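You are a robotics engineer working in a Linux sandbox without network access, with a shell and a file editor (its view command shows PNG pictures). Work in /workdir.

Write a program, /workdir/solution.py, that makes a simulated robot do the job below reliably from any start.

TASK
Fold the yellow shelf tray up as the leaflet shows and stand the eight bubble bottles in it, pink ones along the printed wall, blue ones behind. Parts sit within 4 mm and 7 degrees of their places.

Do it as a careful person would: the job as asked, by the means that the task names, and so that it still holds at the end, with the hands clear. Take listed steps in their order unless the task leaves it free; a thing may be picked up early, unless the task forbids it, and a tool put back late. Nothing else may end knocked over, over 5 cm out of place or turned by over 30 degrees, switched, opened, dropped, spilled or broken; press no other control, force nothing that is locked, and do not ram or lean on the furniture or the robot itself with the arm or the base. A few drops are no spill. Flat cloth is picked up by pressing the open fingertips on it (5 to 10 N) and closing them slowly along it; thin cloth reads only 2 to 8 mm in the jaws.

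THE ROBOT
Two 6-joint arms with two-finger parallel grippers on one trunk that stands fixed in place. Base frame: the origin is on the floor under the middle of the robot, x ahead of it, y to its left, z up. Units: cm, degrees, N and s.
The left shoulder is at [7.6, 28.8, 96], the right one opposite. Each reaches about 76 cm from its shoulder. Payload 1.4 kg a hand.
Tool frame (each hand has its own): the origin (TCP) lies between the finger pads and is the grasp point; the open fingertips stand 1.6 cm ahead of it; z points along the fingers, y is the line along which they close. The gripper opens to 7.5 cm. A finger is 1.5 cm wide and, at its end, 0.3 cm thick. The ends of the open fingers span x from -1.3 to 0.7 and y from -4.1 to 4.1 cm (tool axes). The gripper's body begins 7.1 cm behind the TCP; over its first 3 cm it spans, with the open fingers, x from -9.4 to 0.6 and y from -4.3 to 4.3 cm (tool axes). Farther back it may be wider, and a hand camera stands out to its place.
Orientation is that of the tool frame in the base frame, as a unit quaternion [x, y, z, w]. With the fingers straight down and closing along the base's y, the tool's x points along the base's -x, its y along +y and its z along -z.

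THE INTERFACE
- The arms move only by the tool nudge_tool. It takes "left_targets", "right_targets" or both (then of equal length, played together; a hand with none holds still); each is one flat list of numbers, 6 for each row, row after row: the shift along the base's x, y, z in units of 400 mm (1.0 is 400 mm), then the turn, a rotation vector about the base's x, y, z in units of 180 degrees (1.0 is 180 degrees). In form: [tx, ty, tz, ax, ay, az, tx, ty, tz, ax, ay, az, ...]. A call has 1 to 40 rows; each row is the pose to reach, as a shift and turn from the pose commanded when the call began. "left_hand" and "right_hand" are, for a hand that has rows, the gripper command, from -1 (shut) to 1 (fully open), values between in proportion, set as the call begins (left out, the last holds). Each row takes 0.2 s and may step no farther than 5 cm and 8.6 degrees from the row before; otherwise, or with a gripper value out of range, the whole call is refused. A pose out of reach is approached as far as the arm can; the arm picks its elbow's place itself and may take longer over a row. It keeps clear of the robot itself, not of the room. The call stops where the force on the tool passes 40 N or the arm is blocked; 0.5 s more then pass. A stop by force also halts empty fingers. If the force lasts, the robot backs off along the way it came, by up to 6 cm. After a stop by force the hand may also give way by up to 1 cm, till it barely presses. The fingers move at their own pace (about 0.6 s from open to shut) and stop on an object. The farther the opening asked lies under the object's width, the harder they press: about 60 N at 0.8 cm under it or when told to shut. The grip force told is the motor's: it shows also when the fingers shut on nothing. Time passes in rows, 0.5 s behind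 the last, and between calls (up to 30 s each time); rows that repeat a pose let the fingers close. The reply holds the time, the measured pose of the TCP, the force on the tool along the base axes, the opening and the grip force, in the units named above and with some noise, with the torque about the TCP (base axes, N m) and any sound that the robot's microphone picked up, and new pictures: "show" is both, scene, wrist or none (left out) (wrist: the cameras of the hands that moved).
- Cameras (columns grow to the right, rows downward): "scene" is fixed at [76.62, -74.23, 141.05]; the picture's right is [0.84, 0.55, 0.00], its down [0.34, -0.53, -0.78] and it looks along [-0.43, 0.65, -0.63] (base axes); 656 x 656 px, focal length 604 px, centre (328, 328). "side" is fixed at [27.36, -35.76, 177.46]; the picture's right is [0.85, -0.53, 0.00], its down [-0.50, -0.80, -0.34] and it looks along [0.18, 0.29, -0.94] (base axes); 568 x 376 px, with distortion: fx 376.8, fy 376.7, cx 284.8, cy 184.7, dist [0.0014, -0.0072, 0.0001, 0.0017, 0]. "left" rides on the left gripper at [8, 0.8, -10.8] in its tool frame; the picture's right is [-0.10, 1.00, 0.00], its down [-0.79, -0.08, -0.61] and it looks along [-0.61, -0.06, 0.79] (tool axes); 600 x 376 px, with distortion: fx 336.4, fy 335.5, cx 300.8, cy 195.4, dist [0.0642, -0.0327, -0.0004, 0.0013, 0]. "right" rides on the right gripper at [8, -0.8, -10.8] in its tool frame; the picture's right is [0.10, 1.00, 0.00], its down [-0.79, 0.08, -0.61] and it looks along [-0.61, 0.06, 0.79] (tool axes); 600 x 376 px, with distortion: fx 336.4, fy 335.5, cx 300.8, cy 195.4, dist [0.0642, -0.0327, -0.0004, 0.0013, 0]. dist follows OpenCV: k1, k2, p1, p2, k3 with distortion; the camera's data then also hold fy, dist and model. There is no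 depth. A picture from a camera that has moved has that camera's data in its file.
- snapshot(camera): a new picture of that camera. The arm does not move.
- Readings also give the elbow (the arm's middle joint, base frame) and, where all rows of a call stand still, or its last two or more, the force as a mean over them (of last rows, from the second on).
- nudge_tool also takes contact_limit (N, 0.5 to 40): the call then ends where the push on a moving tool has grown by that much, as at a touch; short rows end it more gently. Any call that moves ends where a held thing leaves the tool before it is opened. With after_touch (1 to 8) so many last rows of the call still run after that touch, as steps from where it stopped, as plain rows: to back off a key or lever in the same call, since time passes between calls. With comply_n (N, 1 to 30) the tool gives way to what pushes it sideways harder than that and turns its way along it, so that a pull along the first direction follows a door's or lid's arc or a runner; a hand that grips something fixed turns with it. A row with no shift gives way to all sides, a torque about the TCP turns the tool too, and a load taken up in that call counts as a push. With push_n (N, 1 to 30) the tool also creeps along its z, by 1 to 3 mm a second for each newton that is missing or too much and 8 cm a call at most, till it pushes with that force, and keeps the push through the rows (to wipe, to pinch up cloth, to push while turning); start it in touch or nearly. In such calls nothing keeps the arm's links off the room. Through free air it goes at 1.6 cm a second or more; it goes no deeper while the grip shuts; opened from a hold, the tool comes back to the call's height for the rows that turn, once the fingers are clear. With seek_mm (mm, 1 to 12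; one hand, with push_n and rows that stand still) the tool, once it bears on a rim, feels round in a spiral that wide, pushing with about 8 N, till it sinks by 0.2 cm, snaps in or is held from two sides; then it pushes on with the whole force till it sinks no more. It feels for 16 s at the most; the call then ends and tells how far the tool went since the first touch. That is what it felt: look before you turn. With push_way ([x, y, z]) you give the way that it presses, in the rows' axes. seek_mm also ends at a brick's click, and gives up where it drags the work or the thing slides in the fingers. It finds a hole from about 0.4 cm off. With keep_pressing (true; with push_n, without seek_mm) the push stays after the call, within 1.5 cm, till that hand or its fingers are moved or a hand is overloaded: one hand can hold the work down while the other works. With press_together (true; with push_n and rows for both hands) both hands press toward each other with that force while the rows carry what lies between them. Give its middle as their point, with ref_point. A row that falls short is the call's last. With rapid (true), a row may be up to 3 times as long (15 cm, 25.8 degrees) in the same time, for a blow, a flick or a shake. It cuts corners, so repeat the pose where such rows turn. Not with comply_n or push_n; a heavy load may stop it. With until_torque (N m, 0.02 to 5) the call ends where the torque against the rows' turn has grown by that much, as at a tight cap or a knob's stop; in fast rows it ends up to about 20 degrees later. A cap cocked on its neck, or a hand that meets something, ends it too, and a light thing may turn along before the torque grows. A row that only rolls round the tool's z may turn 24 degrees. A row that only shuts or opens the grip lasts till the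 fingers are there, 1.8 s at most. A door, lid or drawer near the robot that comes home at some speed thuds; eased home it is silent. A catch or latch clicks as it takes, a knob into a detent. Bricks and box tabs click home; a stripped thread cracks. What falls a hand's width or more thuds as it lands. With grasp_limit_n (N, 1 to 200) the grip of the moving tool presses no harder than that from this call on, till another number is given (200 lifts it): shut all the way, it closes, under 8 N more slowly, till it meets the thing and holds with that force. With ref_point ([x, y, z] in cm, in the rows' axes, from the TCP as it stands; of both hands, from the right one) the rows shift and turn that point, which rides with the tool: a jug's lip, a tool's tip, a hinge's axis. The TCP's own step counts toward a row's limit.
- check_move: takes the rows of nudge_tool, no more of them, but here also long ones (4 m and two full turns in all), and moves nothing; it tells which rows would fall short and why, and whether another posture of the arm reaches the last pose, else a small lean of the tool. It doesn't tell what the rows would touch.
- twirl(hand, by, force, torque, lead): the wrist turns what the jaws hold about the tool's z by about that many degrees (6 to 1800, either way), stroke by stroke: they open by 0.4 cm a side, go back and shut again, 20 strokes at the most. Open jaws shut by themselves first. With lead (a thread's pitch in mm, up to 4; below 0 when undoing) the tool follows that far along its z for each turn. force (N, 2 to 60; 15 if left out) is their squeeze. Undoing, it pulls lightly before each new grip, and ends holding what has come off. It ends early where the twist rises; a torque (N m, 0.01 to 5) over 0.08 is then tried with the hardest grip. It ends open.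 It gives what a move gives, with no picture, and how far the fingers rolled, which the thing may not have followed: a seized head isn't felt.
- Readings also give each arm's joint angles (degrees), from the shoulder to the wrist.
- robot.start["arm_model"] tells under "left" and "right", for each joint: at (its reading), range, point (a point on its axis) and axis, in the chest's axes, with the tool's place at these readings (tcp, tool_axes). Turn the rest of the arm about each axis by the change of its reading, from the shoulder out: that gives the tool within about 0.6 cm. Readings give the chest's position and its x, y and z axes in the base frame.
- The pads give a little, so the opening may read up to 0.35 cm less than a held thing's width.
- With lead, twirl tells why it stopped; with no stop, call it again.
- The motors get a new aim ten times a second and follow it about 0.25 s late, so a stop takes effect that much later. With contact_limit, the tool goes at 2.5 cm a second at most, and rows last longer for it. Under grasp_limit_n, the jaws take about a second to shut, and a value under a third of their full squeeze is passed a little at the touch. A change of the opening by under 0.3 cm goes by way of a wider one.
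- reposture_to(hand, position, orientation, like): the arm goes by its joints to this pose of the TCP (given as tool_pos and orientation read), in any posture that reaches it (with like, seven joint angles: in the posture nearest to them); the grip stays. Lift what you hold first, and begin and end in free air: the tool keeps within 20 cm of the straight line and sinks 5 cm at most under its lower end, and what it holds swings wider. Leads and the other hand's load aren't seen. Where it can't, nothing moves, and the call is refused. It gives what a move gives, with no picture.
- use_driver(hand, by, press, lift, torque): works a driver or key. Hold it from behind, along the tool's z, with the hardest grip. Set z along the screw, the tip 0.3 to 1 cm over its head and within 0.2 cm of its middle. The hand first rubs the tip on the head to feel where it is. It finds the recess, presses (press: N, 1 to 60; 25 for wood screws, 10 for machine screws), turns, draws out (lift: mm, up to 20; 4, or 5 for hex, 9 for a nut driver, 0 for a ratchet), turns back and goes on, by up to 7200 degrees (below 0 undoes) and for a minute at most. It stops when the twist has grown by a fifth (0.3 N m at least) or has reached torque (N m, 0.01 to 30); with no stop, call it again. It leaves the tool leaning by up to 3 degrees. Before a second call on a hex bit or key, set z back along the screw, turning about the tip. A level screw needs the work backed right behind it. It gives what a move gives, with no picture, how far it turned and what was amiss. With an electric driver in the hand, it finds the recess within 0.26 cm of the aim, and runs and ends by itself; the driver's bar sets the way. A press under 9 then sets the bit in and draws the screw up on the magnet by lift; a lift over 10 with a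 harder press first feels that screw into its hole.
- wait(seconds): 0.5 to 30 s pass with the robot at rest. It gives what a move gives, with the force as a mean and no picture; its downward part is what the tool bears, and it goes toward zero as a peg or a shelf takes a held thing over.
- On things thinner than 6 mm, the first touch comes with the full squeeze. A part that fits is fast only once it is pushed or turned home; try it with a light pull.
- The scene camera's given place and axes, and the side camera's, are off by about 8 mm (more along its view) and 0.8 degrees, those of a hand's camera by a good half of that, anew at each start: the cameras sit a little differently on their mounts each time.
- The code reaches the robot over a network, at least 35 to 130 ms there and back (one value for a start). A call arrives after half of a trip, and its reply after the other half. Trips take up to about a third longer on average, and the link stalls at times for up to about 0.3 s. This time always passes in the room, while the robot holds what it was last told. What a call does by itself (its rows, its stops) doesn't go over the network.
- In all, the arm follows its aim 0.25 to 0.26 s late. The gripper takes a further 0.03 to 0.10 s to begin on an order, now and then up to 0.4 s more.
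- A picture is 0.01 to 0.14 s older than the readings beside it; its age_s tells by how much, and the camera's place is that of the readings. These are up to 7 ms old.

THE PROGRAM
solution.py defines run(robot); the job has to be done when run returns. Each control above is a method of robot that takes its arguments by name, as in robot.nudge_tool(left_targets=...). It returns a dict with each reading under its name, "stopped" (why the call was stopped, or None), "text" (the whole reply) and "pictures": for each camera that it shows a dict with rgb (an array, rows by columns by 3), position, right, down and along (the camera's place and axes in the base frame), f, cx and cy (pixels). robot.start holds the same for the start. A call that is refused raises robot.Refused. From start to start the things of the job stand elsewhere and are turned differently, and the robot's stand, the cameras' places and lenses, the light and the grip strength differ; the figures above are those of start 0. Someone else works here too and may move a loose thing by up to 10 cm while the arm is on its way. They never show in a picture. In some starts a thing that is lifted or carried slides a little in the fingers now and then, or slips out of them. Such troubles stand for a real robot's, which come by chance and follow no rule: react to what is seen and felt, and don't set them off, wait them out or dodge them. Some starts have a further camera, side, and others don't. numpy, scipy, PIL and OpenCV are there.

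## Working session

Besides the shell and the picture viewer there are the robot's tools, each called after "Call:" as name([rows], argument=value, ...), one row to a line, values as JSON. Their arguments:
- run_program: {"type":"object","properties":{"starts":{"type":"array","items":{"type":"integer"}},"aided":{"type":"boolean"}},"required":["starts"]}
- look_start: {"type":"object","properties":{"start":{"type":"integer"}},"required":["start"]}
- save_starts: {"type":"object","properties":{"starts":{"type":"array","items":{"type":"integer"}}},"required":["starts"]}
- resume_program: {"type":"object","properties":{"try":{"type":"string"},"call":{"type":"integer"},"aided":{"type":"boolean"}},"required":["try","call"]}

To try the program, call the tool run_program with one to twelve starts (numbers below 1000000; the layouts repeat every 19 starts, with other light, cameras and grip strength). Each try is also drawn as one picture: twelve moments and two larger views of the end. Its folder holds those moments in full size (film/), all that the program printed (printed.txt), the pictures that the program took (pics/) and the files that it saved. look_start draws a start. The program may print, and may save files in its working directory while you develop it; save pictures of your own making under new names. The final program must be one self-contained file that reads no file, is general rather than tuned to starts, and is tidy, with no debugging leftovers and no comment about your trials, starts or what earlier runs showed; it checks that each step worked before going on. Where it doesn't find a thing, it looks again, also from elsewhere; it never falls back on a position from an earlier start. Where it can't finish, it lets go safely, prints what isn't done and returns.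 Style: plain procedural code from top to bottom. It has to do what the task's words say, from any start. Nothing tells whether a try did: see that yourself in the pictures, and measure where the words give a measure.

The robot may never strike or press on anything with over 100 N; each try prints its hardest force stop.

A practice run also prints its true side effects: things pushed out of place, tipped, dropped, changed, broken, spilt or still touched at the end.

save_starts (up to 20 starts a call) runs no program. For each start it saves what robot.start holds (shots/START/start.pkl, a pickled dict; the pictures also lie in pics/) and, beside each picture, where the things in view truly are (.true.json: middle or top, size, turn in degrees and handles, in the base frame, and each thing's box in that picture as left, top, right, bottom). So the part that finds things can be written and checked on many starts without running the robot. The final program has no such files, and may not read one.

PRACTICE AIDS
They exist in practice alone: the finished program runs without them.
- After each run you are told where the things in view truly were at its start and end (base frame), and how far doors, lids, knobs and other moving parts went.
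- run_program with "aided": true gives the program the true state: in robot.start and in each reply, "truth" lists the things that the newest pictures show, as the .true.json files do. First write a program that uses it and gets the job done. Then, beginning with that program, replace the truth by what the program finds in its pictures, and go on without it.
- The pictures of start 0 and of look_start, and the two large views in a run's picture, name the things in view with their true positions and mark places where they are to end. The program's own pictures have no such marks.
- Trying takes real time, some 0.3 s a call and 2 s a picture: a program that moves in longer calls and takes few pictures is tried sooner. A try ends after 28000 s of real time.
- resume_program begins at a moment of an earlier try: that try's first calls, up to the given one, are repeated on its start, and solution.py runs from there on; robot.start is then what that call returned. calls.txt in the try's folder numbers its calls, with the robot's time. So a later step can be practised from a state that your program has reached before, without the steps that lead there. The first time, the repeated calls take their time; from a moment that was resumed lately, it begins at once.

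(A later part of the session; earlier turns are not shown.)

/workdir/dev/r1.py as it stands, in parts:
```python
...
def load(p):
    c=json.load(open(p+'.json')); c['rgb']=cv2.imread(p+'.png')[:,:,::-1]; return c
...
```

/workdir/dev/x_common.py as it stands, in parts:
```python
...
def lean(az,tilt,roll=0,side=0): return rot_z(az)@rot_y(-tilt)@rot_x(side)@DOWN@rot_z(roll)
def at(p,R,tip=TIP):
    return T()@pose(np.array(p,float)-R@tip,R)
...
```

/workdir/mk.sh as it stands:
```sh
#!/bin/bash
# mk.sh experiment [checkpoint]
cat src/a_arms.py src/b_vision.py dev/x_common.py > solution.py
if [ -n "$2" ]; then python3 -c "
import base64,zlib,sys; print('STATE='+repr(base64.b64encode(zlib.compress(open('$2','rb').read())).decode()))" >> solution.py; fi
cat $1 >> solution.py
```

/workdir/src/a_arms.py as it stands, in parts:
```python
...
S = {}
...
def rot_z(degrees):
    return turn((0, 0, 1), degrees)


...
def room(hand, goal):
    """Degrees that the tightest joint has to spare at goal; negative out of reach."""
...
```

```bash
cd /workdir && cat src/b_vision.py && cat dev/x_common.py
```

```text
# ---------------------------------------------------------------- cameras

def camera_pose(picture):
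    axes = np.column_stack([picture["right"], picture["down"], picture["along"]])
    return pose(picture["position"], Rotation.from_matrix(axes).as_matrix())


def project(picture, points):
    """Pixels of points given in the camera's frame."""
    depth = np.maximum(points[..., 2], 0.5)
    x, y = np.clip(points[..., 0] / depth, -9, 9), np.clip(points[..., 1] / depth, -9, 9)
    k1, k2, p1, p2, k3 = picture.get("dist", np.zeros(5))
    r = np.minimum(x * x + y * y, 1.4)
    gain = 1 + r * (k1 + r * (k2 + r * k3))
    u = picture["f"] * (x * gain + 2 * p1 * x * y + p2 * (r + 2 * x * x)) + picture["cx"]
    v = picture.get("fy", picture["f"]) * (y * gain + p1 * (r + 2 * y * y) + 2 * p2 * x * y)
    return np.stack([u, v + picture["cy"]], -1)


def sample(image, pixels, outside=np.nan):
    return ndimage.map_coordinates(image, [pixels[..., 1], pixels[..., 0]], order=1, cval=outside)


def make_view(picture):
    rgb = picture["rgb"].astype(np.float32)
    red, green, blue = rgb[..., 0], rgb[..., 1], rgb[..., 2]
    view = dict(picture, light=rgb.max(2), pose=camera_pose(picture))
    view["yellow"] = 0.8 * np.minimum(red, 1.25 * green) - blue
    view["card"] = (view["yellow"] > 0.27 * view["light"] + 3) & (green > 0.55 * red) & (green < 1.05 * red)
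    return view


def hand_view(hand, reply):
    view = make_view(reply["pictures"][hand])
    view.update(hand=hand, read=reading(hand, reply), gap=reply[hand + "_finger_gap"],
                joints=np.array(reply[hand + "_joint angles"])[JOINTS])
    return view


def snap(camera):
    if camera not in HANDS:
        return make_view(S["robot"].snapshot(camera=camera)["pictures"][camera])
    S["reply"] = S["robot"].nudge_tool(**{camera + "_targets": [0.0] * 6}, show="wrist")
    return hand_view(camera, S["reply"])


def hand_camera(view, offsets=None):
    hand = view["hand"]
    return corrected(hand, view["read"], view["joints"], offsets) @ S[hand]["mount"]


def edge_normals(view, points, tangents, outward):
    """Pixels of edge points given in the camera's frame, with the edges' outward normals."""
    pixels = project(view, points)
    along = project(view, points + 0.02 * tangents) - pixels
    normals = unit(along[:, ::-1] * [1, -1] + 1e-9)
    side = ((project(view, points + 0.02 * outward) - pixels) * normals).sum(1)
    return pixels, normals * np.where(side < 0, -1, 1)[:, None]


def find_steps(image, pixels, normals, reach):
    """The steepest fall of the image along each normal: its offset, and its height."""
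    offsets = np.arange(-reach - 2, reach + 2.01, 0.5)
    profile = sample(image, pixels[:, None] + offsets[:, None] * normals[:, None])
    fall = np.nan_to_num(profile[:, :-4] - profile[:, 4:])
    best = np.clip((fall * (1 - 0.3 * np.abs(offsets[2:-2]) / (reach + 1))).argmax(1), 1, fall.shape[1] - 2)
    before, peak, after = (fall[np.arange(len(best)), best + i] for i in (-1, 0, 1))
    fine = np.clip(0.5 * (before - after) / np.minimum(before - 2 * peak + after, -1e-6), -1, 1)
    offset = offsets[best + 2] + 0.5 * fine
    return offset, np.where(np.abs(offset) <= reach, peak, 0)


FINGER_EDGES = (
    ((0.6, 0.33, 1.3), (0.61, 0.76, -1.12), np.linspace(0.1, 0.85, 8), (0, 1, 0)),
    ((0.61, 0.76, -1.12), (0.63, 2.4, -5.11), np.linspace(0.1, 0.7, 6), (0, 1, 0)),
    ((0.6, 0.0, 1.6), (0.6, 0.2, 1.6), np.linspace(0.4, 0.8, 4), (0.6, 0, 0.8)),
    ((-1.01, 0.0, 1.2), (-4.32, 0.18, -2.5), np.linspace(0.1, 0.9, 6), (0, -1, 0)),
)


def fit_mount(views):
    """The hand camera's pose in the tool's frame, from the outline of the open fingers."""
    nominal = inverse(views[0]["read"]) @ views[0]["pose"]
    points, tangents, outward = [], [], []
    for a, b, shares, normal in FINGER_EDGES:
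        a, b = np.array(a), np.array(b)
        for mirror in ([1, 1, 1], [1, -1, 1]):
            points += list((a + shares[:, None] * (b - a) + [0, views[0]["gap"] / 2, 0]) * mirror)
            tangents += [(b - a) * mirror] * len(shares)
            outward += [np.array(normal) * mirror] * len(shares)
    points, tangents, outward = np.array(points), np.array(tangents), np.array(outward)
    dark = -np.minimum(np.max([view["light"] for view in views], 0), 140)

    def mount(x):
        return pose(nominal[:3, 3] + x[:3], from_rotvec(x[3:]) @ nominal[:3, :3])

    x = np.zeros(6)
    for reach in (30, 18, 10, 5, 3):
        to_camera = inverse(mount(x))
        axes = to_camera[:3, :3].T
        pixels, normals = edge_normals(views[0], apply(to_camera, points), tangents @ axes, outward @ axes)
        offset, height = find_steps(dark, pixels, normals, reach)
        found = pixels + offset[:, None] * normals

        def misfit(x):
            error = ((project(views[0], apply(inverse(mount(x)), points)) - found) * normals).sum(1)
            return np.r_[error[height > 20], x[:3] / 2, x[3:] / (0.002 if reach > 5 else 0.015)]

        x = least_squares(misfit, x, loss="cauchy", f_scale=reach / 4).x
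    return mount(x), (np.abs(offset[height > 20]) < 1).sum()


# ---------------------------------------------------------------- the tray's shape

CARD = 0.15
WALL_HINGE, WALL_EDGE = 5.44, 10.35
EAR_HINGE, EAR_EDGE = 10.2, 15.24
END_HINGE, TOP_HINGE, INNER_HINGE, INNER_EDGE = 10.52, 15.43, 16.11, 20.82


def make_panels():
    """Each panel's parent, hinge point, hinge axis and outline on the flat blank."""
    panels = {"floor": (None, None, None, np.array([(1, 1), (-1, 1), (-1, -1), (1, -1)]) * (WALL_HINGE, END_HINGE))}
    for sx in (1, -1):
        outline = [(WALL_HINGE, -10.3), (WALL_EDGE, -10.3), (WALL_EDGE, 10.3), (WALL_HINGE, 10.3)]
        panels["wall", sx] = ("floor", (sx * WALL_HINGE, 0), (0, -sx, 0), np.array(outline) * (sx, 1))
        for sy in (1, -1):
            outline = [(5.65, EAR_HINGE), (10.15, EAR_HINGE), (9.98, 12.73), (8.55, EAR_EDGE), (6.0, EAR_EDGE), (5.65, 14.9)]
            panels["ear", sx, sy] = (("wall", sx), (0, sy * EAR_HINGE), (sy, 0, 0), np.array(outline) * (sx, sy))
    for sy in (1, -1):
        parent = "floor"
        for name, near, far, near_width, far_width in (
                ("outer", END_HINGE, TOP_HINGE, 5.45, 5.45), ("top", TOP_HINGE, INNER_HINGE, 5.2, 5.2),
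                ("inner", INNER_HINGE, INNER_EDGE, 5.18, 4.89)):
            outline = [(-near_width, near), (near_width, near), (far_width, far), (-far_width, far)]
            panels[name, sy] = (parent, (0, sy * near), (sy, 0, 0), np.array(outline) * (1, sy))
            parent = (name, sy)
    return panels


def make_edge_points(panels):
    """Points along all panel edges and slot rims: panel, place, tangent, outward way, is a slot."""
    outlines = [(name, panel[3], False) for name, panel in panels.items()]
    slot = np.array([(1.72, 9.65), (3.99, 9.65), (3.99, 10.1), (1.72, 10.1)])
    outlines += [("floor", slot * (sx, sy), True) for sx in (1, -1) for sy in (1, -1)]
    rows = []
    for name, outline, is_slot in outlines:
        for a, b in zip(outline, np.roll(outline, -1, 0)):
            tangent = unit(b - a)
            normal = np.array([tangent[1], -tangent[0]])
            normal *= np.sign(normal @ (a - outline.mean(0))) * (-1 if is_slot else 1)
            count = int(np.linalg.norm(b - a) / 0.55 + 0.5)
            for share in (np.arange(count) + 1) / (count + 1):
                point = a + share * (b - a)
                on_tab = name[0] == "inner" and abs(point[1]) > INNER_EDGE - 0.01 and 1.6 < abs(point[0]) < 4.1
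                if not on_tab:
                    rows.append([list(panels).index(name), *point, CARD / 2, *tangent, 0, *normal, 0, is_slot])
    rows = np.array(rows)
    return rows[:, 0].astype(int), rows[:, 1:4], rows[:, 4:7], rows[:, 7:10], rows[:, 10] > 0


PANELS = make_panels()
FOLDS = list(PANELS)[1:]
EDGE_PANEL, EDGE_POINT, EDGE_TANGENT, EDGE_OUTWARD, EDGE_IS_SLOT = make_edge_points(PANELS)


def panel_frames(angles):
    """For each panel, the map from the flat blank to the tray folded by these angles."""
    frames = {"floor": np.eye(4)}
    for name in FOLDS:
        parent, point, axis, _ = PANELS[name]
        point, swing = np.array([*point, CARD / 2]), turn(axis, angles[name])
        frames[name] = frames[parent] @ pose(point - swing @ point, swing)
    return frames


def outlines(angles):
    frames = panel_frames(angles)
    return [apply(frames[name], np.c_[panel[3], np.full(len(panel[3]), CARD / 2)]) for name, panel in PANELS.items()]


def edge_points(angles, chosen=slice(None)):
    frames = np.array(list(panel_frames(angles).values()))[EDGE_PANEL[chosen]]
    points, tangents, outward = (np.einsum("nij,nj->ni", frames[:, :3, :3], v[chosen])
                                 for v in (EDGE_POINT, EDGE_TANGENT, EDGE_OUTWARD))
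    return points + frames[:, :3, 3], tangents, outward


def tray_frame(place):
    return pose((place[0], place[1], TABLE_Z), rot_z(place[2]))


def draw_panels(view, to_camera, shapes):
    mask = np.zeros(view["light"].shape, np.uint8)
    shares = np.linspace(0, 1, 6, endpoint=False)[:, None, None]
    for shape in shapes:
        dense = (shape + shares * (np.roll(shape, -1, 0) - shape)).transpose(1, 0, 2).reshape(-1, 3)
        cv2.fillPoly(mask, [np.round(project(view, apply(to_camera, dense)) * 16).astype(np.int32)], 1, shift=4)
    return mask


def match_outline(view, to_camera, angles, reach):
    """Pair the model's outline with the card's: edge indices, found pixels and normals."""
    points, tangents, outward = edge_points(angles)
    points, axes = apply(to_camera, points), to_camera[:3, :3].T
    pixels, normals = edge_normals(view, points, tangents @ axes, outward @ axes)
    shapes = outlines(angles)
    raised = draw_panels(view, to_camera, shapes[1:]).astype(np.float32)
    whole = np.maximum(raised, draw_panels(view, to_camera, shapes[:1]))
    free = (sample(whole, pixels + 2 * normals) < 0.5) & (sample(whole, pixels + 4 * normals) < 0.5)
    free = np.where(EDGE_IS_SLOT, (sample(raised, pixels) < 0.5) & (reach <= 4), free) & (points[:, 2] > 3)
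    offset, height = find_steps(view["yellow"], pixels, normals, reach)
    found = pixels + offset[:, None] * normals
    inside = sample(view["light"], found - 2.5 * normals)
    beyond = sample(view["light"], found + np.where(EDGE_IS_SLOT, 1.5, 3.5)[:, None] * normals)
    on_card = sample(view["card"].astype(np.float32), found - 2.5 * normals) > 0.5
    good = free & on_card & (height > 0.14 * inside) & (beyond > 0.45 * inside)
    return np.flatnonzero(good), found[good], normals[good]


def outline_misfit(view, to_camera, angles, matches):
    chosen, found, normals = matches
    pixels = project(view, apply(to_camera, edge_points(angles, chosen)[0]))
    return ((pixels - found) * normals).sum(1)


def top_view(view, camera, z, xs, ys):
    """The card mask as seen on a level plane: 1 card, -1 something else, 0 unseen or dark."""
    grid = np.stack([*np.meshgrid(xs, ys), np.full((len(ys), len(xs)), z)], -1)
    points = apply(inverse(camera), grid)
    image = np.where(view["card"], 1.0, np.where(view["light"] > 70, -1.0, 0.0))
    return (sample(image, project(view, points), 0) * (points[..., 2] > 3)).astype(np.float32)


def search_blank(views, cameras):
    """Rough place of the flat blank, and the share of it that the views show."""
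    cell, half = 0.5, 48
    xs, ys = np.arange(-10, 100, cell), np.arange(-65, 65, cell)
    votes = np.clip(sum(top_view(v, c, TABLE_Z, xs, ys) for v, c in zip(views, cameras)), -0.5, 1)
    shapes, best = outlines(dict.fromkeys(FOLDS, 0.0)), (-np.inf, None)
    for yaw in np.arange(-90, 90, 1.5):
        stencil = np.zeros((2 * half + 1,) * 2, np.float32)
        for shape in shapes:
            cv2.fillPoly(stencil, [np.round(((shape @ rot_z(yaw).T)[:, :2] / cell + half) * 16).astype(np.int32)], 1, shift=4)
        rim = cv2.dilate(stencil, np.ones((7, 7))) - stencil
        scores = cv2.matchTemplate(votes, stencil - 0.7 * rim, cv2.TM_CCORR) / stencil.sum()
        _, score, _, (column, row) = cv2.minMaxLoc(scores)
        if score > best[0]:
            best = (score, np.array([xs[column + half], ys[row + half], yaw]))
    return best[1], best[0]


def shifted(camera, x, about):
    """The camera turned by x[3:] about a point and moved by x[:3]."""
    swing = from_rotvec(x[3:6])
    return pose(about - swing @ about + x[:3], swing) @ camera


def fit_camera(view, camera, place, angles, reaches):
    """Correct a camera's pose on the tray as it is believed to lie; also gives the matches."""
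    tray, x = tray_frame(place), np.zeros(6)
    for reach in reaches:
        matches = match_outline(view, inverse(shifted(camera, x, tray[:3, 3])) @ tray, angles, reach)

        def misfit(x):
            to_camera = inverse(shifted(camera, x, tray[:3, 3])) @ tray
            return np.r_[outline_misfit(view, to_camera, angles, matches), x[:3] * reach / 8, x[3:] * reach * 4]

        x = least_squares(misfit, x, loss="cauchy", f_scale=reach / 4).x
    return shifted(camera, x, tray[:3, 3]), matches


def calibrate(sightings):
    """Fit both arms' joint errors and the blank's place to views of the flat blank."""
    flat = dict.fromkeys(FOLDS, 0.0)
    spread = np.array([1.0, 2, 2, 2, 2, 2, 0.6])
    usual = np.array([0, 0, 0, 0, 0, 0, 1.0])

    def misfit(x):
        offsets = dict(zip(HANDS, x[3:].reshape(2, 7)))
        out = [(offsets[hand] - usual) / spread for hand in HANDS]
        for view, in_tray in sightings:
            seen = tray_frame(x) @ in_tray
            model = hand_camera(view, offsets[view["hand"]])
            point = apply(inverse(in_tray), np.zeros(3))
            out += [(apply(model, point) - apply(seen, point)) / 0.12,
                    np.degrees(rotvec(model[:3, :3] @ seen[:3, :3].T)) / 0.3]
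        return np.concatenate(out)

    fit = least_squares(misfit, np.r_[S["place"], S["left"]["offsets"], S["right"]["offsets"]], loss="soft_l1", f_scale=2)
    S["place"], S["angles"] = fit.x[:3], flat
    S["left"]["offsets"], S["right"]["offsets"] = fit.x[3:].reshape(2, 7)
    return np.sqrt(np.mean(fit.fun[14:] ** 2))


import pickle, base64, zlib
np.set_printoptions(suppress=True,precision=2,linewidth=200)
class Counting:
    def __init__(s,r,n=0): s.r=r; s.n=n; s.start=r.start; s.Refused=r.Refused
    def __getattr__(s,k):
        f=getattr(s.r,k)
        def g(*a,**kw):
            s.n+=1; out=f(*a,**kw)
            if out.get('stopped'): print('  STOP call',s.n,out['stopped'])
            if 'out of reach' in out['text']: print('  SHORT call',s.n,[l for l in out['text'].split('\n') if 'out of reach' in l])
            if 'sound' in out['text'] or 'heard' in out['text']: print('  SOUND call',s.n,[l for l in out['text'].split('\n') if 'sound' in l or 'heard' in l])
            return out
        return g
def checkpoint(name):
    d={k:v for k,v in S.items() if k not in('robot','reply')}; d['n']=S['robot'].n
    pickle.dump(d,open(f'ck_{name}.pkl','wb')); print('checkpoint',name,'call',d['n'])
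def restore(robot):
    S.update(pickle.loads(zlib.decompress(base64.b64decode(STATE)))); S['robot']=Counting(robot,S['n']); S['reply']=robot.start
def T(): return tray_frame(S['place'])
def lean(az,tilt,roll=0,side=0): return rot_z(az)@rot_y(-tilt)@rot_x(side)@DOWN@rot_z(roll)
def at(p,R,tip=TIP):
    return T()@pose(np.array(p,float)-R@tip,R)
def tip_in_tray(h,tip=TIP): return apply(inverse(T())@tool(h),tip)
def truth(r=None):
    r=r or S['reply']; o={}
    for t in r.get('truth',[]):
        if 'yellow' in t['name']:
            n=''.join(w[0] for w in t['name'].split()[3:])
            o[n or 'T']=t['now'] if n else (t['centre'],t['yaw'],t['tilt'])
    return o
def say(tag,h,tip=TIP):
    r=S['reply']; print(S['robot'].n,tag,h[0],'tip',tip_in_tray(h,tip),'F',(np.array(r[h+'_force'])@T()[:3,:3]).round(0),'g',r[h+'_finger_gap'],r[h+'_grasp_force'],' '.join(f'{k}={v}' for k,v in truth().items() if (abs(v)>.4 if k!='T' else S.get('lastT')!=v)))
    S['lastT']=truth().get('T',S.get('lastT'))
def azim(h,p):
    w=apply(T(),p); return np.degrees(np.arctan2(w[1]-30*SIDE[h],w[0]-6))-S['place'][2]
def park(h): return pose((27,36*SIDE[h],97),rot_y(-15)@DOWN)
def survey(robot):
    S['robot']=Counting(robot); S['reply']=robot.start; load_arms(robot.start)
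    V=[make_view(p) for p in robot.start['pictures'].values()]
    S['place'],sc=search_blank(V,[v['pose'] for v in V])
    play({h:through(h,[park(h)],4.5,8) for h in HANDS},{h:7.5 for h in HANDS})
    sight=[]; flat=dict.fromkeys(FOLDS,0.)
    for h in HANDS:
        s=SIDE[h]; views=[]
        for p,da,tilt,roll in [((3,0,17),0,12,0),((2,2*s,9),0,15,-45*s),((0,0,8),0,25,30*s),((0,2*s,16),0,15,0)]:
            az=azim(h,p)
            while room(h,at(p,lean(az,tilt,roll)))<4: tilt+=3
            go(h,at(p,lean(az,tilt,roll)),step=4.5,swing=8,hold=1); views.append(snap(h))
        go(h,park(h),step=4.5,swing=8)
        S[h]['mount'],n=fit_mount(views); print(h,'mount',S[h]['mount'][:3,3],n)
        for v in views:
            cam=hand_camera(v)
            if v is views[0]: pl,_=search_blank([v],[cam]); cam=T()@inverse(tray_frame(pl))@cam; c0=cam@inverse(hand_camera(v))
            cam,m=fit_camera(v,c0@hand_camera(v),S['place'],flat,(25,15,8,4,3))
            e=outline_misfit(v,inverse(cam)@T(),flat,m); print(len(e),np.median(np.abs(e)).round(2),end='; ')
            sight.append((v,inverse(T())@cam))
    print('rms',calibrate(sight),S['place'],S['left']['offsets'],S['right']['offsets'])
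def camtip(h,angles=None):
    v=snap(h); cam,m=fit_camera(v,S[h]['trim']@hand_camera(v),S['place'],angles or S['angles'],(8,4,3))
    t=apply(inverse(T())@cam@inverse(S[h]['mount']),TIP); print('  camtip',h[0],t,'model',tip_in_tray(h),len(m[0])); return t
def check(h,*goals):
    base=S[h]['command']; rows=[]; j=S[h]['joints']
    for g in goals:
        j,miss=solve(h,g,j); row=forward(h,j)[0]
        rows+=[float(v) for v in np.r_[(row[:3,3]-base[:3,3])/40,rotvec(row[:3,:3]@base[:3,:3].T)/np.pi]]
    return S['robot'].check_move(**{h+'_targets':rows})
def jac(h,q,tip=np.zeros(3)):
    t,P,A=forward(h,true_joints(h,q)); return np.cross(A,apply(t,tip)-P).T/100
def qnow(h):
    q=np.array(S['reply'][h+'_joint angles'])[JOINTS]; return q
KP=np.array([300,300,300,18,10,10.])
def loaded(h,goal,F,tip=TIP):
    q,_=solve(h,goal,S[h]['joints']); dq=np.degrees(jac(h,q,tip).T@(T()[:3,:3]@np.array(F,float))/KP)
    return forward(h,true_joints(h,q+dq))[0]
def lowest(R,gap=0,which=0):
    """lowest corner of the finger ends (tool coords); which=+-1 picks one finger"""
    c=np.array([(x,s*(gap/2+y),1.6) for x in (-.5,.6) for s in ((which,) if which else (1,-1)) for y in (0,.2)])
    return c[np.argmin(c@R[2])]

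def about(p,axis,deg):
    W=turn(axis,deg); p=np.array(p,float); return T()@pose(p-W@p,W)@inverse(T())
def scene(h='left'):
    S['reply']=S['robot'].nudge_tool(**{h+'_targets':[0.]*6},show='scene')
```

View /workdir/start0/pics/000_scene.png

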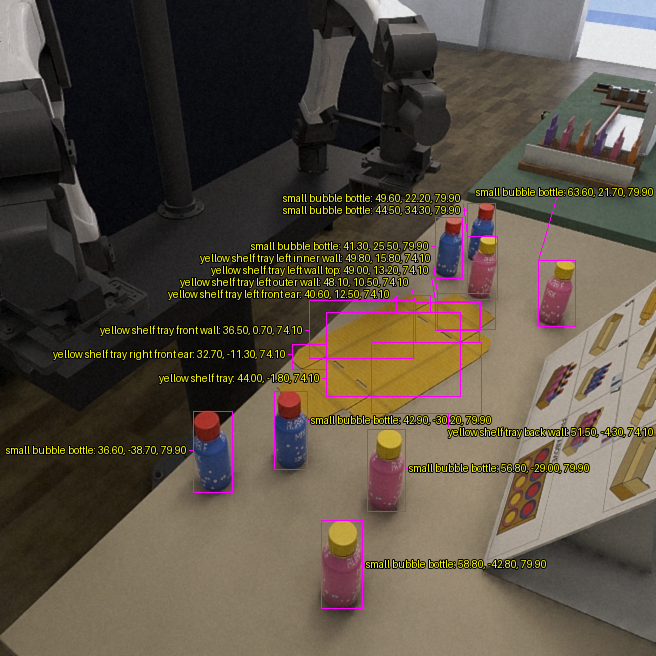

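```bash
cd /workdir && for f in e4 e7 e8 e9; do echo "## $f"; cat dev/$f.py; done; cat dev/mont.py; cat runs/019_start12/printed.txt | tail -50
```

```text
## e4
def ang(h,R0,axis): return np.degrees(rotvec((inverse(T())@tool(h))[:3,:3]@R0.T)@axis)
def ratchet(h,p0,out,R,steps,press=16,g=6.4,keys=('bw',),dip=1):
    out=np.array(out,float); axis=np.cross(out,UP); R0=R; R=turn(axis,-dip)@R
    sg=-np.sign(R[:,1]@out)
    I=lambda g: np.array([.6,sg*g/2,1.6])
    go(h,at((*p0,6),R,I(g)),at((*p0,1),R,I(g)),gap=g,hold=1)
    G=at((*p0,0),R,I(g))
    go(h,loaded(h,G,(0,0,-press+5),I(g)*[1,.7,1]),step=.4,hold=1); say('land',h,I(g))
    K=lambda: [truth().get(k) for k in keys]
    for Sq,top in steps:
        go(h,aim(h),gap=0,grasp_limit_n=Sq,hold=6); g=S['reply'][h+'_finger_gap']; say('shut',h,I(g))
        if g<3: break
        p=tip_in_tray(h,I(g)); p[2]=0; 
        p1=np.array([*p0,0.]); p1+=out*((p-p1)@out); G=at(p1,R,I(g)); o=[]
        for th in np.linspace(0,top,5)[1:]:
            go(h,loaded(h,about(p1,axis,th)@G,(0,0,-press),I(g)),step=1,swing=4); r=S['reply']
            o.append(f"{th}:{K()}/{r[h+'_grasp_force']}/{r[h+'_finger_gap']}")
            if r[h+'_grasp_force']<1 or r[h+'_finger_gap']<2: break
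        print('  ',' '.join(o))
        g+=.7; G=at(p1-out*.2,R,I(g))
        go(h,loaded(h,about(p1,axis,th)@G,(0,0,-6),I(g)),gap=g,hold=1); a=K()
        go(h,loaded(h,G,(0,0,-press+5),I(g)*[1,.7,1]),step=1,swing=4,hold=1); print('   rest',a,K())
    snap('scene')
    go(h,pose((0,0,1))@aim(h),gap=7.5,hold=3)
    go(h,pose((0,0,7))@aim(h)); scene(); say('off',h)
    t=truth()
    if 'T' in t: S['place']=np.array([*t['T'][0][:2],t['T'][1]+90])+[-.1,0,0]
def run(robot):
    restore(robot); scene()
    h='right'
    ratchet(h,(4.2,-4),(1,0,0),lean(90,25),((7,4),(7,7),(8,11),(9,16),(10,24),(10,36)),g=6.9)
    ratchet(h,(-.5,-14.),(0,-1,0),lean(0,20),((6,5),(6,12),(6,20),(6,32),(6,44)),g=7.4,keys=('row','rwt','riw'))
## e7
MID=np.array([.6,0,1.6])
def ang(h,R0,axis): return np.degrees(rotvec((inverse(T())@tool(h))[:3,:3]@R0.T)@axis)
def cop(h,axis):
    r=S['reply']; F=np.array(r[h+'_force'])@T()[:3,:3]; tq=np.array(r[h+'_torque'])@T()[:3,:3]
    tq=tq-np.cross((inverse(T())@tool(h))[:3,:3]@MID/100,F); return 100*tq@axis/max(F[2],3)
def seat(h,c,R0,axis,d,press,want=(-2.3,.5)):
    o=[]
    for i in range(9):
        go(h,loaded(h,at(c,turn(axis,d)@R0,MID),(0,0,-press),MID),step=.4,swing=4,hold=2); x=cop(h,axis); o.append(f'{d:.1f}:{x:.1f}')
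        if want[0]<x<want[1]: break
        d+=np.clip((x+1)*.2,-.8,.8)
    print('   seat',*o,np.round(S['reply'][h+'_force'],0)); return d
def ratchet(h,c,out,R0,steps,press=14,g=6.4,keys=('bw',)):
    out=np.array(out,float); axis=np.cross(out,UP); c=np.array([*c,0.])
    sg=-np.sign(R0[:,1]@out); I=lambda g: np.array([.6,sg*g/2,1.6])
    K=lambda: [truth().get(k) for k in keys]; d=-2
    for Sq,top in steps:
        R=turn(axis,d-1)@R0
        go(h,at(c+[0,0,1],R,MID),gap=g,hold=1); a=K()
        d=seat(h,c,R0,axis,d-1,press)
        go(h,aim(h),gap=0,grasp_limit_n=Sq,hold=6); gg=S['reply'][h+'_finger_gap']; print('rest',a,'shut',gg,S['reply'][h+'_grasp_force'],K(),'cop %.1f'%cop(h,axis),tip_in_tray(h,MID))
        R=turn(axis,d)@R0; G=at(c,R,MID); p=c-out*gg/2; o=[]
        for th in np.linspace(0,top,6)[1:]:
            if gg<3: break
            go(h,loaded(h,about(p,axis,th)@G,(0,0,-press),MID),step=1,swing=4); r=S['reply']
            o.append(f"{th:.0f}:{K()}/{r[h+'_grasp_force']}/{r[h+'_finger_gap']}")
            if r[h+'_grasp_force']<1 or r[h+'_finger_gap']<2: break
        print('  ',' '.join(o))
        go(h,pose((0,0,1.2))@aim(h),gap=g,hold=1)
        t=truth()
        if 'T' in t: S['place']=np.array([*t['T'][0][:2],t['T'][1]+90])+[-.1,0,0]
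    go(h,pose((0,0,5))@aim(h)); scene(); say('off',h)
def run(robot):
    restore(robot); scene(); h='right'
    go(h,at((7.5,-4,6),lean(90,25),MID))
    ratchet(h,(7.9,-4),(1,0,0),lean(90,25),((7,5),(7,12),(7,20),(7,30)))
    ratchet(h,(-7.9,-5),(-1,0,0),lean(90,25),((7,5),(7,12),(7,20),(7,30)),keys=('fw',))
## e8
MID=np.array([.6,0,1.6])
def ang(h,R0,axis): return np.degrees(rotvec((inverse(T())@tool(h))[:3,:3]@R0.T)@axis)
def cop(h,axis):
    r=S['reply']; F=np.array(r[h+'_force'])@T()[:3,:3]; tq=np.array(r[h+'_torque'])@T()[:3,:3]
    tq=tq-np.cross((inverse(T())@tool(h))[:3,:3]@MID/100,F); return 100*tq@axis/max(F[2],3)
def seat(h,c,R0,axis,d,press,want=(-2.3,.5)):
    o=[]
    for i in range(9):
        go(h,loaded(h,at(c,turn(axis,d)@R0,MID),(0,0,-press),MID),step=.4,swing=4,hold=2); x=cop(h,axis); o.append(f'{d:.1f}:{x:.1f}')
        if want[0]<x<want[1]: break
        d+=np.clip((x+1)*.2,-.8,.8)
    print('   seat',*o,np.round(S['reply'][h+'_force'],0)); return d
def prise(h,c,out,R0,Sq=7,top=7,press=14,g=6.4):
    out=np.array(out,float); axis=np.cross(out,UP); c=np.array([*c,0.]); d=-3
    for k in range(4):
        go(h,at(c+[0,0,1],turn(axis,d)@R0,MID),gap=g,hold=1)
        d=seat(h,c,R0,axis,d,press)
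        go(h,aim(h),gap=0,grasp_limit_n=Sq,hold=6); gg=S['reply'][h+'_finger_gap']
        G=at(c,turn(axis,d)@R0,MID); p=c-out*gg/2
        if gg>3: go(h,loaded(h,about(p,axis,top)@G,(0,0,-press),MID),step=1,swing=2,hold=1)
        r=S['reply']; say('prise',h)
        if r[h+'_grasp_force']>2 and r[h+'_finger_gap']>gg-.5>3: return True
        go(h,pose((0,0,1.2))@aim(h),gap=g,hold=1); d-=1
def run(robot):
    restore(robot); scene()
    L=lean(0,40)@rot_z(90); 
    if (L@[1,0,0])[1]<0: L=lean(0,40)@rot_z(-90)
    g=3; tip=lowest(L,g); tip[0]=0; y=8
    go('left',at((-11.8,y,10),L,tip),at((-11.8,y,1),L,tip),gap=g,hold=1); say('above','left',tip)
    go('left',at((-11.5,y,.4),L,tip),step=.4,hold=1); say('land','left',tip)
    go('right',at((-7.9,-6,6),lean(90,25),MID))
    if not prise('right',(-7.9,-6),(-1,0,0),lean(90,25)): return
    go('left',at((-9.3,y,.45),L,tip),step=.4,hold=1); say('under','left',tip)
    go('left',at((-9.2,y,1),L,tip),step=.4,hold=1); say('under','left',tip)
    h='right'; go(h,pose((0,0,2))@aim(h),gap=7.5,hold=1); go(h,pose((0,0,5))@aim(h)); say('off',h)
    RH=lean(80,28); go(h,at((0,-4,5),RH),at((0,-4,1),RH),gap=0,grasp_limit_n=200); go(h,loaded(h,at((0,-4,0),RH),(0,0,-20)),step=.4,hold=1); say('hold',h)
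    checkpoint('under'); scene()
    h='left'
    if truth()['fw']<5: return
    def arc(a,r=4): return at((-5.5-r*np.cos(np.radians(a)),y,r*np.sin(np.radians(a))+.0),L,tip)
    cur=15
    for a,w in ((30,0),(10,0),(45,0),(10,0),(45,10),(10,0),(70,0),(15,0),(90,0),(15,0),(15,10),(90,10),(15,0),(120,0),(15,0),(145,0),(15,0),(145,10),(15,0),(15,20)):
        go(h,*[arc(b,4 if b>20 or a>20 else 4.3) for b in np.linspace(cur,a,7)[1:]],hold=1); cur=a
        if w: S['reply']=S['robot'].wait(seconds=w)
        t=truth(); print(a,w,t.get('fw'),(np.array(S['reply'][h+'_force'])@T()[:3,:3]).round(1),t.get('T'))
## e9
def retruth():
    scene(); t=truth()
    if 'T' in t: S['place']=np.array([*t['T'][0][:2],t['T'][1]+90])
    print('place',S['place'],'T' in t)
def run(robot):
    restore(robot); S['robot'].n=95
    h='right'; S[h]['command']=reading(h,robot.start); S[h]['joints']=qnow(h)
    S['place']=np.array([42.4,4.7,-7.]); scene()
    RH=lean(azim('left',(0,7,0)),20); go('left',at((0,7,12),RH),at((0,7,1),RH),gap=0); go('left',loaded('left',at((0,7,0),RH),(0,0,-18)),step=.4,hold=1)
    R=lean(0,45)@rot_z(90)
    if (R@[1,0,0])[1]<0: R=lean(0,45)@rot_z(-90)
    tip=np.array([0,0,1.6])
    go(h,at((-1,-18,14),lean(0,10)),at((-7,-19,14),R,tip),at((-7,-20,.7),R,tip),gap=0,grasp_limit_n=200,hold=1); say('low',h,tip)
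    go(h,at((-4.9,-20,.6),R,tip),at((-4.3,-20,1),R,tip),at((-4,-19.5,2.5),R,tip),step=.5); say('under',h,tip)
    go(h,at((-3.8,-17,2.5),R,tip),at((-3.8,-14.2,1.6),R,tip),step=.5); say('under',h,tip); snap('scene'); scene()
    checkpoint('underend')
    def arc(a,r=3.8): return at((-3.8,-10.52-r*np.cos(np.radians(a)),r*np.sin(np.radians(a))),R,tip)
    cur=20
    for a,w in ((45,0),(12,0),(70,0),(12,0),(90,0),(12,0),(90,10),(12,0),(120,0),(15,0),(140,0),(15,0),(140,10),(15,0),(15,20)):
        go(h,*[arc(b) for b in np.linspace(cur,a,7)[1:]],hold=1); cur=a
        if w: S['reply']=S['robot'].wait(seconds=w)
        t=truth(); print(a,w,[t.get(k) for k in ('row','rwt','riw')],(np.array(S['reply'][h+'_force'])@T()[:3,:3]).round(1))
import sys,cv2,numpy as np
# mont.py scale cols file[:x,y,w,h] ...
sc=float(sys.argv[1]); cols=int(sys.argv[2]); ims=[]
for a in sys.argv[3:]:
    f,*c=a.split(':'); im=cv2.imread(f)
    if c: x,y,w,h=map(int,c[0].split(',')); im=im[y:y+h,x:x+w]
    k=sc*(float(c[1]) if len(c)>1 else 1)
    im=cv2.resize((255*(im/255.)**.75).astype('u1'),None,fx=k,fy=k,interpolation=cv2.INTER_CUBIC if k>1 else cv2.INTER_AREA)
    cv2.putText(im,f.split('/')[-1][:-4],(3,14),0,.5,(0,255,0),1); ims.append(im)
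H=max(i.shape[0] for i in ims); W=max(i.shape[1] for i in ims)
ims=[np.pad(i,((0,H-i.shape[0]),(0,W-i.shape[1]),(0,0))) for i in ims]
while len(ims)%cols: ims.append(ims[0]*0)
cv2.imwrite('/workdir/pics/a.png',np.vstack([np.hstack(ims[i:i+cols]) for i in range(0,len(ims),cols)]))
22 land r tip [ 3.96 -4.68 -0.2 ] F [-1. -3. 14.] g 6.88 0.1 T=([41.3, 5.9, 74.1], -96.0, 0)
23 shut r tip [ 4.17 -4.7  -0.21] F [ 1. -1. 13.] g 6.03 5.1 T=([41.4, 5.9, 74.1], -96.0, 0)
   1.0:[2.2]/4.4/6.03 2.0:[2.9]/4.4/6.03 3.0:[4.4]/4.1/6.03 4.0:[5.7]/5.3/6.03
   rest [0.5] [0.5]
30 shut r tip [ 4.33 -4.65 -0.21] F [-1. -3. 13.] g 5.92 7.0 T=([41.5, 5.9, 74.1], -96.0, 0)
   1.75:[2.1]/6.2/5.92 3.5:[4.2]/6.2/5.92 5.25:[1.1]/0.0/4.77
   rest [1.1] [1.1]
36 shut r tip [ 4.66 -4.62 -0.22] F [-0. -2. 13.] g 5.77 6.6 T=([41.7, 5.9, 74.1], -96.0, 0) bw=1.1
   2.75:[3.5]/6.3/5.77 5.5:[1.0]/0.2/4.7
   rest [1.0] [1.0]
41 shut r tip [ 4.92 -4.62 -0.24] F [-2. -3. 14.] g 5.7 6.7 T=([41.9, 5.9, 74.1], -96.0, 0)
   4.0:[1.1]/0.1/5.59
   rest [1.1] [1.1]
45 shut r tip [ 5.16 -4.61 -0.2 ] F [-1. -3. 12.] g 5.55 6.8 T=([42.0, 6.0, 74.1], -96.0, 0) bw=1.0 row=0.6
   6.0:[7.6]/10.9/5.33 12.0:[0.1]/0.1/3.55
   rest [0.1] [0.1]
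50 shut r tip [ 5.8  -4.55 -0.2 ] F [-1. -2. 13.] g 5.14 6.7 T=([42.2, 5.9, 74.2], -96.0, 0) row=0.5
   9.0:[0.1]/0.1/3.18
   rest [0.1] [0.1]
57 off r tip [ 8.29 -5.22  6.24] F [-0. -1. -2.] g 7.47 0.0 T=([42.2, 6.0, 74.2], -96.0, 0)
59 land r tip [ -1.38 -14.66  -0.26] F [-2. -2. 18.] g 7.44 0.1 rwt=0.8
60 shut r tip [ -1.3  -14.94  -0.25] F [-1. -2. 15.] g 5.4 6.5 T=([42.2, 5.8, 74.2], -96.0, 0) rwt=1.0
   1.25:[-0.2, 1.3, 0.1]/7.0/5.4 2.5:[-0.2, 1.9, 1.0]/6.7/5.4 3.75:[-0.2, 2.7, 1.9]/6.0/5.4 5.0:[-0.2, 3.2, 2.4]/6.5/5.4
   rest [-0.1, 1.8, 1.2] [-0.2, 1.7, 1.2]
67 shut r tip [ -1.17 -15.13  -0.2 ] F [-0.  0. 12.] g 5.33 4.3 T=([42.2, 5.7, 74.2], -96.0, 0) riw=0.6 rwt=1.3
   3.0:[-0.2, 2.4, 1.7]/4.2/5.33 6.0:[-0.2, 4.2, 3.5]/3.2/5.33 9.0:[-0.1, 0.5, 0.4]/0.0/3.7
   rest [-0.2, 1.1, 0.4] [-0.2, 0.8, 0.4]
73 shut r tip [ -1.09 -15.76  -0.22] F [-3. -1. 12.] g 4.92 7.2 T=([42.3, 5.4, 74.2], -96.0, 0) riw=0.5
   5.0:[-0.1, 0.4, 1.9]/1.5/4.85 10.0:[-0.1, 0.5, 1.2]/0.1/3.55
   rest [-0.2, 1.0, 1.2] [-0.2, 0.5, 1.2]
78 shut r tip [ -1.01 -16.18  -0.2 ] F [-1.  1. 12.] g 4.81 6.1 T=([42.3, 5.2, 74.2], -96.0, 0) riw=1.3
   8.0:[-0.2, 1.2, 7.2]/4.8/4.77 16.0:[-0.2, 5.0, 11.4]/4.2/4.77 24.0:[-0.2, 3.2, 21.3]/7.0/4.48 32.0:[-0.2, 2.1, 30.2]/5.3/4.44
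   rest [-0.2, -0.6, 8.6] [-0.2, -1.1, 8.4]
85 shut r tip [ -0.96 -16.54  -0.22] F [-0.  0. 12.] g 4.48 7.9 T=([42.4, 5.0, 74.2], -96.0, 0) riw=7.7 rwt=-1.5
   11.0:[-0.1, -0.4, 16.3]/6.4/4.48 22.0:[-0.1, 0.5, 26.2]/5.0/4.44 33.0:[-0.3, 0.1, 37.7]/1.4/4.25 44.0:[-0.3, 0.1, 48.3]/4.8/4.25
   rest [-0.4, -1.9, 15.4] [-2.0, -4.2, 9.4]
95 off r tip [ -1.37 -19.93   6.96] F [ 0.  1. -1.] g 7.51 0.2 T=([42.5, 4.7, 74.2], -97.0, 0) riw=14.6 rwt=-0.8
```

```bash
cd /workdir && ls shots/12 shots/12/pics; python3 -c "
import json
d=json.load(open('shots/12/pics/000_scene.true.json'))
for t in (d if isinstance(d,list) else d.get('things',d)): print(t)
"; ls pics
```

```text
shots/12:
pics
start.pkl

shots/12/pics:
000_left.json
000_left.png
000_left.true.json
000_right.json
000_right.png
000_right.true.json
000_scene.json
000_scene.png
000_scene.true.json
000_side.json
000_side.png
000_side.true.json
{'name': 'yellow shelf tray', 'centre': [41.3, 5.9, 74.1], 'size': [21.0, 10.9, 0.3], 'yaw': -96.0, 'tilt': 0, 'foot_top_z': [74.0, 74.3], 'box': [352, 308, 460, 376]}
{'name': 'small bubble bottle', 'centre': [30.9, 36.8, 79.9], 'size': [4.3, 4.3, 11.8], 'yaw': -14.0, 'tilt': 0, 'foot_top_z': [74.0, 85.8], 'box': [432, 219, 454, 269]}
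{'name': 'small bubble bottle', 'centre': [32.9, -22.4, 79.9], 'size': [4.3, 4.3, 11.8], 'yaw': -9.0, 'tilt': 0, 'foot_top_z': [74.0, 85.8], 'box': [266, 339, 293, 403]}
{'name': 'small bubble bottle', 'centre': [32.3, 43.9, 79.9], 'size': [4.3, 4.3, 11.8], 'yaw': 5.0, 'tilt': 0, 'foot_top_z': [74.0, 85.8], 'box': [452, 211, 474, 257]}
{'name': 'small bubble bottle', 'centre': [36.4, -37.4, 79.9], 'size': [4.3, 4.3, 11.8], 'yaw': 78.0, 'tilt': 0, 'foot_top_z': [74.0, 85.8], 'box': [211, 395, 244, 465]}
{'name': 'small bubble bottle', 'centre': [43.8, -26.0, 79.9], 'size': [4.3, 4.3, 11.8], 'yaw': 88.0, 'tilt': 0, 'foot_top_z': [74.0, 85.8], 'box': [298, 378, 326, 446]}
{'name': 'small bubble bottle', 'centre': [38.5, 32.4, 79.9], 'size': [4.3, 4.3, 11.8], 'yaw': 24.0, 'tilt': 0, 'foot_top_z': [74.0, 85.8], 'box': [451, 236, 475, 287]}
{'name': 'small bubble bottle', 'centre': [57.7, -31.5, 79.9], 'size': [4.3, 4.3, 11.8], 'yaw': -5.0, 'tilt': 0, 'foot_top_z': [74.0, 85.8], 'box': [344, 444, 377, 518]}
{'name': 'small bubble bottle', 'centre': [56.7, 45.2, 79.9], 'size': [4.3, 4.3, 11.8], 'yaw': 160.0, 'tilt': 0, 'foot_top_z': [74.0, 85.8], 'box': [546, 240, 577, 293]}
{'name': 'yellow shelf tray left front ear', 'centre': [35.0, 19.3, 74.1], 'handles': [[35.6, 21.1, 74.1]], 'moves': 'turns', 'axis': [0.99, -0.11, 0.0], 'pivot': [34.5, 17.0, 74.1], 'now': -0.0, 'shut_open': [90.0, 0.0], 'box': [402, 294, 430, 308]}
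{'name': 'yellow shelf tray right front ear', 'centre': [32.2, -5.7, 74.1], 'handles': [[32.3, -7.6, 74.1]], 'moves': 'turns', 'axis': [-0.99, 0.11, 0.0], 'pivot': [32.2, -3.3, 74.1], 'now': 0.0, 'shut_open': [90.0, 0.0], 'box': [324, 338, 352, 359]}
{'name': 'yellow shelf tray right inner wall', 'centre': [39.2, -12.5, 74.1], 'handles': [[39.0, -14.1, 74.1]], 'moves': 'turns', 'axis': [-0.99, 0.11, 0.0], 'pivot': [39.5, -10.1, 74.1], 'now': -0.0, 'shut_open': [90.0, 0.0], 'box': [316, 362, 372, 402]}
{'name': 'yellow shelf tray right wall top', 'centre': [39.5, -9.8, 74.1], 'moves': 'turns', 'axis': [-0.99, 0.11, 0.0], 'pivot': [39.6, -9.4, 74.1], 'now': -0.0, 'shut_open': [90.0, 0.0], 'box': [333, 361, 374, 390]}
{'name': 'yellow shelf tray left outer wall', 'centre': [42.8, 18.9, 74.1], 'moves': 'turns', 'axis': [0.99, -0.11, 0.0], 'pivot': [42.5, 16.4, 74.1], 'now': 0.0, 'shut_open': [90.0, 0.0], 'box': [420, 299, 474, 331]}
{'name': 'yellow shelf tray left wall top', 'centre': [43.1, 21.6, 74.1], 'moves': 'turns', 'axis': [0.99, -0.11, 0.0], 'pivot': [43.0, 21.3, 74.1], 'now': -0.0, 'shut_open': [90.0, 0.0], 'box': [435, 299, 474, 320]}
{'name': 'yellow shelf tray right outer wall', 'centre': [39.8, -7.0, 74.1], 'moves': 'turns', 'axis': [-0.99, 0.11, 0.0], 'pivot': [40.1, -4.5, 74.1], 'now': 0.0, 'shut_open': [90.0, 0.0], 'box': [333, 349, 394, 390]}
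a.png
all1.png
all2.png
b.png
s0_left.png
s0_right.png
s0_scene.png
s0_side.png
```

```bash
cd /workdir && cat > dev/off.py <<'EOF'
# offline helper: exec the library with the survey checkpoint
import pickle
exec(open('/workdir/src/a_arms.py').read()); exec(open('/workdir/src/b_vision.py').read()); exec(open('/workdir/dev/x_common.py').read())
S.update(pickle.load(open('/workdir/runs/005_start12/ck_survey.pkl','rb')))
EOF
cat > dev/t.py <<'EOF'
exec(open('/workdir/dev/off.py').read())
S['place']=np.array([42.4,4.7,-7.])
print(S['right']['range'], S['right']['points'], S['right']['axes'], S['right']['at'],S['right']['home'])
tip=np.array([0,0,1.6])
for az in (-20,0,20,40):
  for tilt in (30,45):
    print(az,tilt,[ (roll,[round(room('right',at(p,lean(az,tilt,roll),tip))) for p in ((-7,-19,8),(-4,-19,.7),(-4,-9,4))]) for roll in (-90,0,90)])
EOF
python3 dev/t.py
```

```text
[[-148.  173.]
 [ -88.  118.]
 [   2.  175.]
 [ -88.   88.]
 [   2.  178.]
 [-118.  118.]] [[  5.99 -29.98  91.91]
 [  7.67 -28.9   96.  ]
 [ 14.78 -24.35 121.02]
 [ 35.97 -10.79 119.24]
 [ 39.35  -8.63 111.88]
 [ 36.06 -10.74 108.31]] [[ 0.    0.    1.  ]
 [-0.54  0.84  0.  ]
 [-0.54  0.84  0.  ]
 [-0.54  0.84  0.  ]
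 [-0.84 -0.54 -0.01]
 [ 0.01  0.   -1.  ]] [32.62 18.64 89.15 71.71 90.07 32.12] [[ -1.    -0.01   0.01  31.76]
 [ -0.01   1.     0.   -10.73]
 [ -0.01   0.    -1.    95.18]
 [  0.     0.     0.     1.  ]]
-20 30 [(-90, [54, 56, 47]), (0, [48, 47, 46]), (90, [-14, -12, -17])]
-20 45 [(-90, [43, 44, 43]), (0, [42, 41, 41]), (90, [-17, -14, -19])]
0 30 [(-90, [43, 43, 61]), (0, [41, 41, 63]), (90, [-5, -3, -8])]
0 45 [(-90, [34, 35, 47]), (0, [29, 29, 50]), (90, [-5, -3, -8])]
20 30 [(-90, [33, 33, 56]), (0, [37, 37, 57]), (90, [14, 18, 3])]
20 45 [(-90, [20, 22, 44]), (0, [22, 22, 42]), (90, [8, 13, 4])]
40 30 [(-90, [25, 26, 43]), (0, [35, 36, 55]), (90, [26, 28, 27])]
40 45 [(-90, [10, 14, 33]), (0, [19, 21, 38]), (90, [11, 17, 27])]
```

```bash
cd /workdir && python3 - <<'EOF'
s=open('dev/e9.py').read()
s=s.replace("""    R=lean(0,45)@rot_z(90)
    if (R@[1,0,0])[1]<0: R=lean(0,45)@rot_z(-90)
""","""    R=lean(0,45,-90)
""")
s=s.replace("at((-1,-18,14),lean(0,10)),at((-7,-19,14),R,tip)","at((-1,-18,14),lean(0,10)),at((-7,-18,14),R,tip)")
open('dev/e9.py','w').write(s)
EOF
./mk.sh dev/e9.py runs/005_start12/ck_survey.pkl
```

```text
(no output)
```

Call:
resume_program(try="019_start12", call=95, aided=true)

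```text
start 12: the program ran to its end; ended at 275 s after 26 calls; force stops 0; side effects: shelf tray is still touched; picture: runs/027_start12/film.png
truly, at the start (base frame, cm): yellow shelf tray middle [41.3, 5.9, 74.1], turned -96.0 degrees; small bubble bottle middle [30.9, 36.8, 79.9], turned -14.0 degrees; small bubble bottle middle [32.9, -22.4, 79.9], turned -9.0 degrees; small bubble bottle middle [32.3, 43.9, 79.9], turned 5.0 degrees; small bubble bottle middle [36.4, -37.4, 79.9], turned 78.0 degrees; small bubble bottle middle [43.8, -26.0, 79.9], turned 88.0 degrees; small bubble bottle middle [38.5, 32.4, 79.9], turned 24.0 degrees; small bubble bottle middle [57.7, -31.5, 79.9], turned -5.0 degrees; small bubble bottle middle [56.7, 45.2, 79.9], turned 160.0 degrees; yellow shelf tray left front ear middle [35.0, 19.3, 74.1], turned to -0.0 degrees (shut 90.0, open 0.0); yellow shelf tray right front ear middle [32.2, -5.7, 74.1], turned to 0.0 degrees (shut 90.0, open 0.0); yellow shelf tray right inner wall middle [39.2, -12.5, 74.1], turned to -0.0 degrees (shut 90.0, open 0.0); yellow shelf tray right wall top middle [39.5, -9.8, 74.1], turned to -0.0 degrees (shut 90.0, open 0.0); yellow shelf tray left outer wall middle [42.8, 18.9, 74.1], turned to 0.0 degrees (shut 90.0, open 0.0); yellow shelf tray left wall top middle [43.1, 21.6, 74.1], turned to -0.0 degrees (shut 90.0, open 0.0); yellow shelf tray right outer wall middle [39.8, -7.0, 74.1], turned to 0.0 degrees (shut 90.0, open 0.0)
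truly, at the end (base frame, cm): yellow shelf tray middle [42.5, 4.6, 74.1], turned -97.0 degrees; small bubble bottle middle [30.9, 36.8, 79.9], turned -14.0 degrees; small bubble bottle middle [32.9, -22.4, 79.9], turned -9.0 degrees; small bubble bottle middle [32.3, 43.9, 79.9], turned 5.0 degrees; small bubble bottle middle [36.4, -37.4, 79.9], turned 78.0 degrees; small bubble bottle middle [43.8, -26.0, 79.9], turned 88.0 degrees; small bubble bottle middle [38.5, 32.4, 79.9], turned 24.0 degrees; small bubble bottle middle [57.7, -31.5, 79.9], turned -5.0 degrees; small bubble bottle middle [56.7, 45.2, 79.9], turned 160.0 degrees; yellow shelf tray right front ear middle [33.3, -6.9, 74.2], turned to 0.0 degrees (shut 90.0, open 0.0); yellow shelf tray right wall top middle [40.6, -11.0, 74.2], turned to -0.7 degrees (shut 90.0, open 0.0); yellow shelf tray right outer wall middle [40.9, -8.3, 74.2], turned to 0.3 degrees (shut 90.0, open 0.0); yellow shelf tray right inner wall middle [40.2, -13.7, 74.8], turned to 14.7 degrees (shut 90.0, open 0.0); yellow shelf tray left outer wall middle [44.1, 17.5, 74.2], turned to 0.2 degrees (shut 90.0, open 0.0); yellow shelf tray front wall middle [34.6, 5.6, 74.1], turned to 0.0 degrees (shut 90.0, open 0.0); yellow shelf tray left wall top middle [44.4, 20.3, 74.2], turned to -0.0 degrees (shut 90.0, open 0.0)
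truly, parts that move: yellow shelf tray left front ear turns from 90 (shut) to 0 (open) degrees: -0 at the start, -0 to 0.2 on the way, 0.1 at the end; yellow shelf tray right front ear turns from 90 (shut) to 0 (open) degrees: 0 at the start, 0 to 0 on the way, 0 at the end; yellow shelf tray right inner wall turns from 90 (shut) to 0 (open) degrees: -0 at the start, -0 to 14.7 on the way, 14.7 at the end; yellow shelf tray right wall top turns from 90 (shut) to 0 (open) degrees: -0 at the start, -0.8 to -0 on the way, -0.7 at the end; yellow shelf tray left outer wall turns from 90 (shut) to 0 (open) degrees: 0 at the start, 0 to 0.2 on the way, 0.2 at the end; yellow shelf tray left wall top turns from 90 (shut) to 0 (open) degrees: -0 at the start, -0 to -0 on the way, -0 at the end; yellow shelf tray right outer wall turns from 90 (shut) to 0 (open) degrees: 0 at the start, -0.2 to 0.3 on the way, 0.3 at the end; yellow shelf tray right back ear turns from 90 (shut) to 0 (open) degrees: 0.1 at the start, 0.1 to 0.1 on the way, 0.1 at the end
99 low r tip [ -7.48 -20.16   0.99] F [-1.  1.  2.] g 0.0 44.3 T=([42.5, 4.7, 74.1], -97.0, 0) riw=14.6 rwt=-0.8
100 under r tip [ -4.05 -19.45   2.68] F [-1. -1. -1.] g 0.0 44.6 riw=14.6 rwt=-0.8
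101 under r tip [ -3.9  -13.95   1.94] F [ 0. -2.  1.] g 0.0 44.3 rwt=-0.8 riw=14.6
checkpoint underend call 103
45 0 [0.3, -0.8, 14.6] [ 0.1 -0.8 -0.7]
12 0 [0.3, -0.8, 14.6] [0.1 0.6 1.4]
70 0 [0.3, -0.8, 14.6] [-0.1 -0.1 -1.9]
12 0 [0.3, -0.8, 14.6] [0.  0.  0.4]
90 0 [0.3, -0.7, None] [ 0.1 -2.1  1.3]
12 0 [0.3, -0.7, 14.6] [-0.1  0.3  1.5]
90 10 [0.3, -0.7, None] [ 0.6 -1.2 -0.2]
12 0 [0.3, -0.7, 14.6] [0.4 0.5 1.1]
120 0 [0.3, -0.7, None] [-1.3 -2.1  0.3]
15 0 [0.3, -0.7, 14.6] [-0.7  0.5  0.9]
140 0 [0.3, -0.7, None] [-0.6 -1.5  1.3]
15 0 [0.3, -0.7, 14.6] [-0.5  1.3  1.1]
140 10 [0.3, -0.7, None] [-0.2 -2.1  1.1]
15 0 [0.3, -0.7, 14.6] [-0.6  0.5  1.8]
15 20 [0.3, -0.7, 14.7] [-0.2  0.3  0. ]
```

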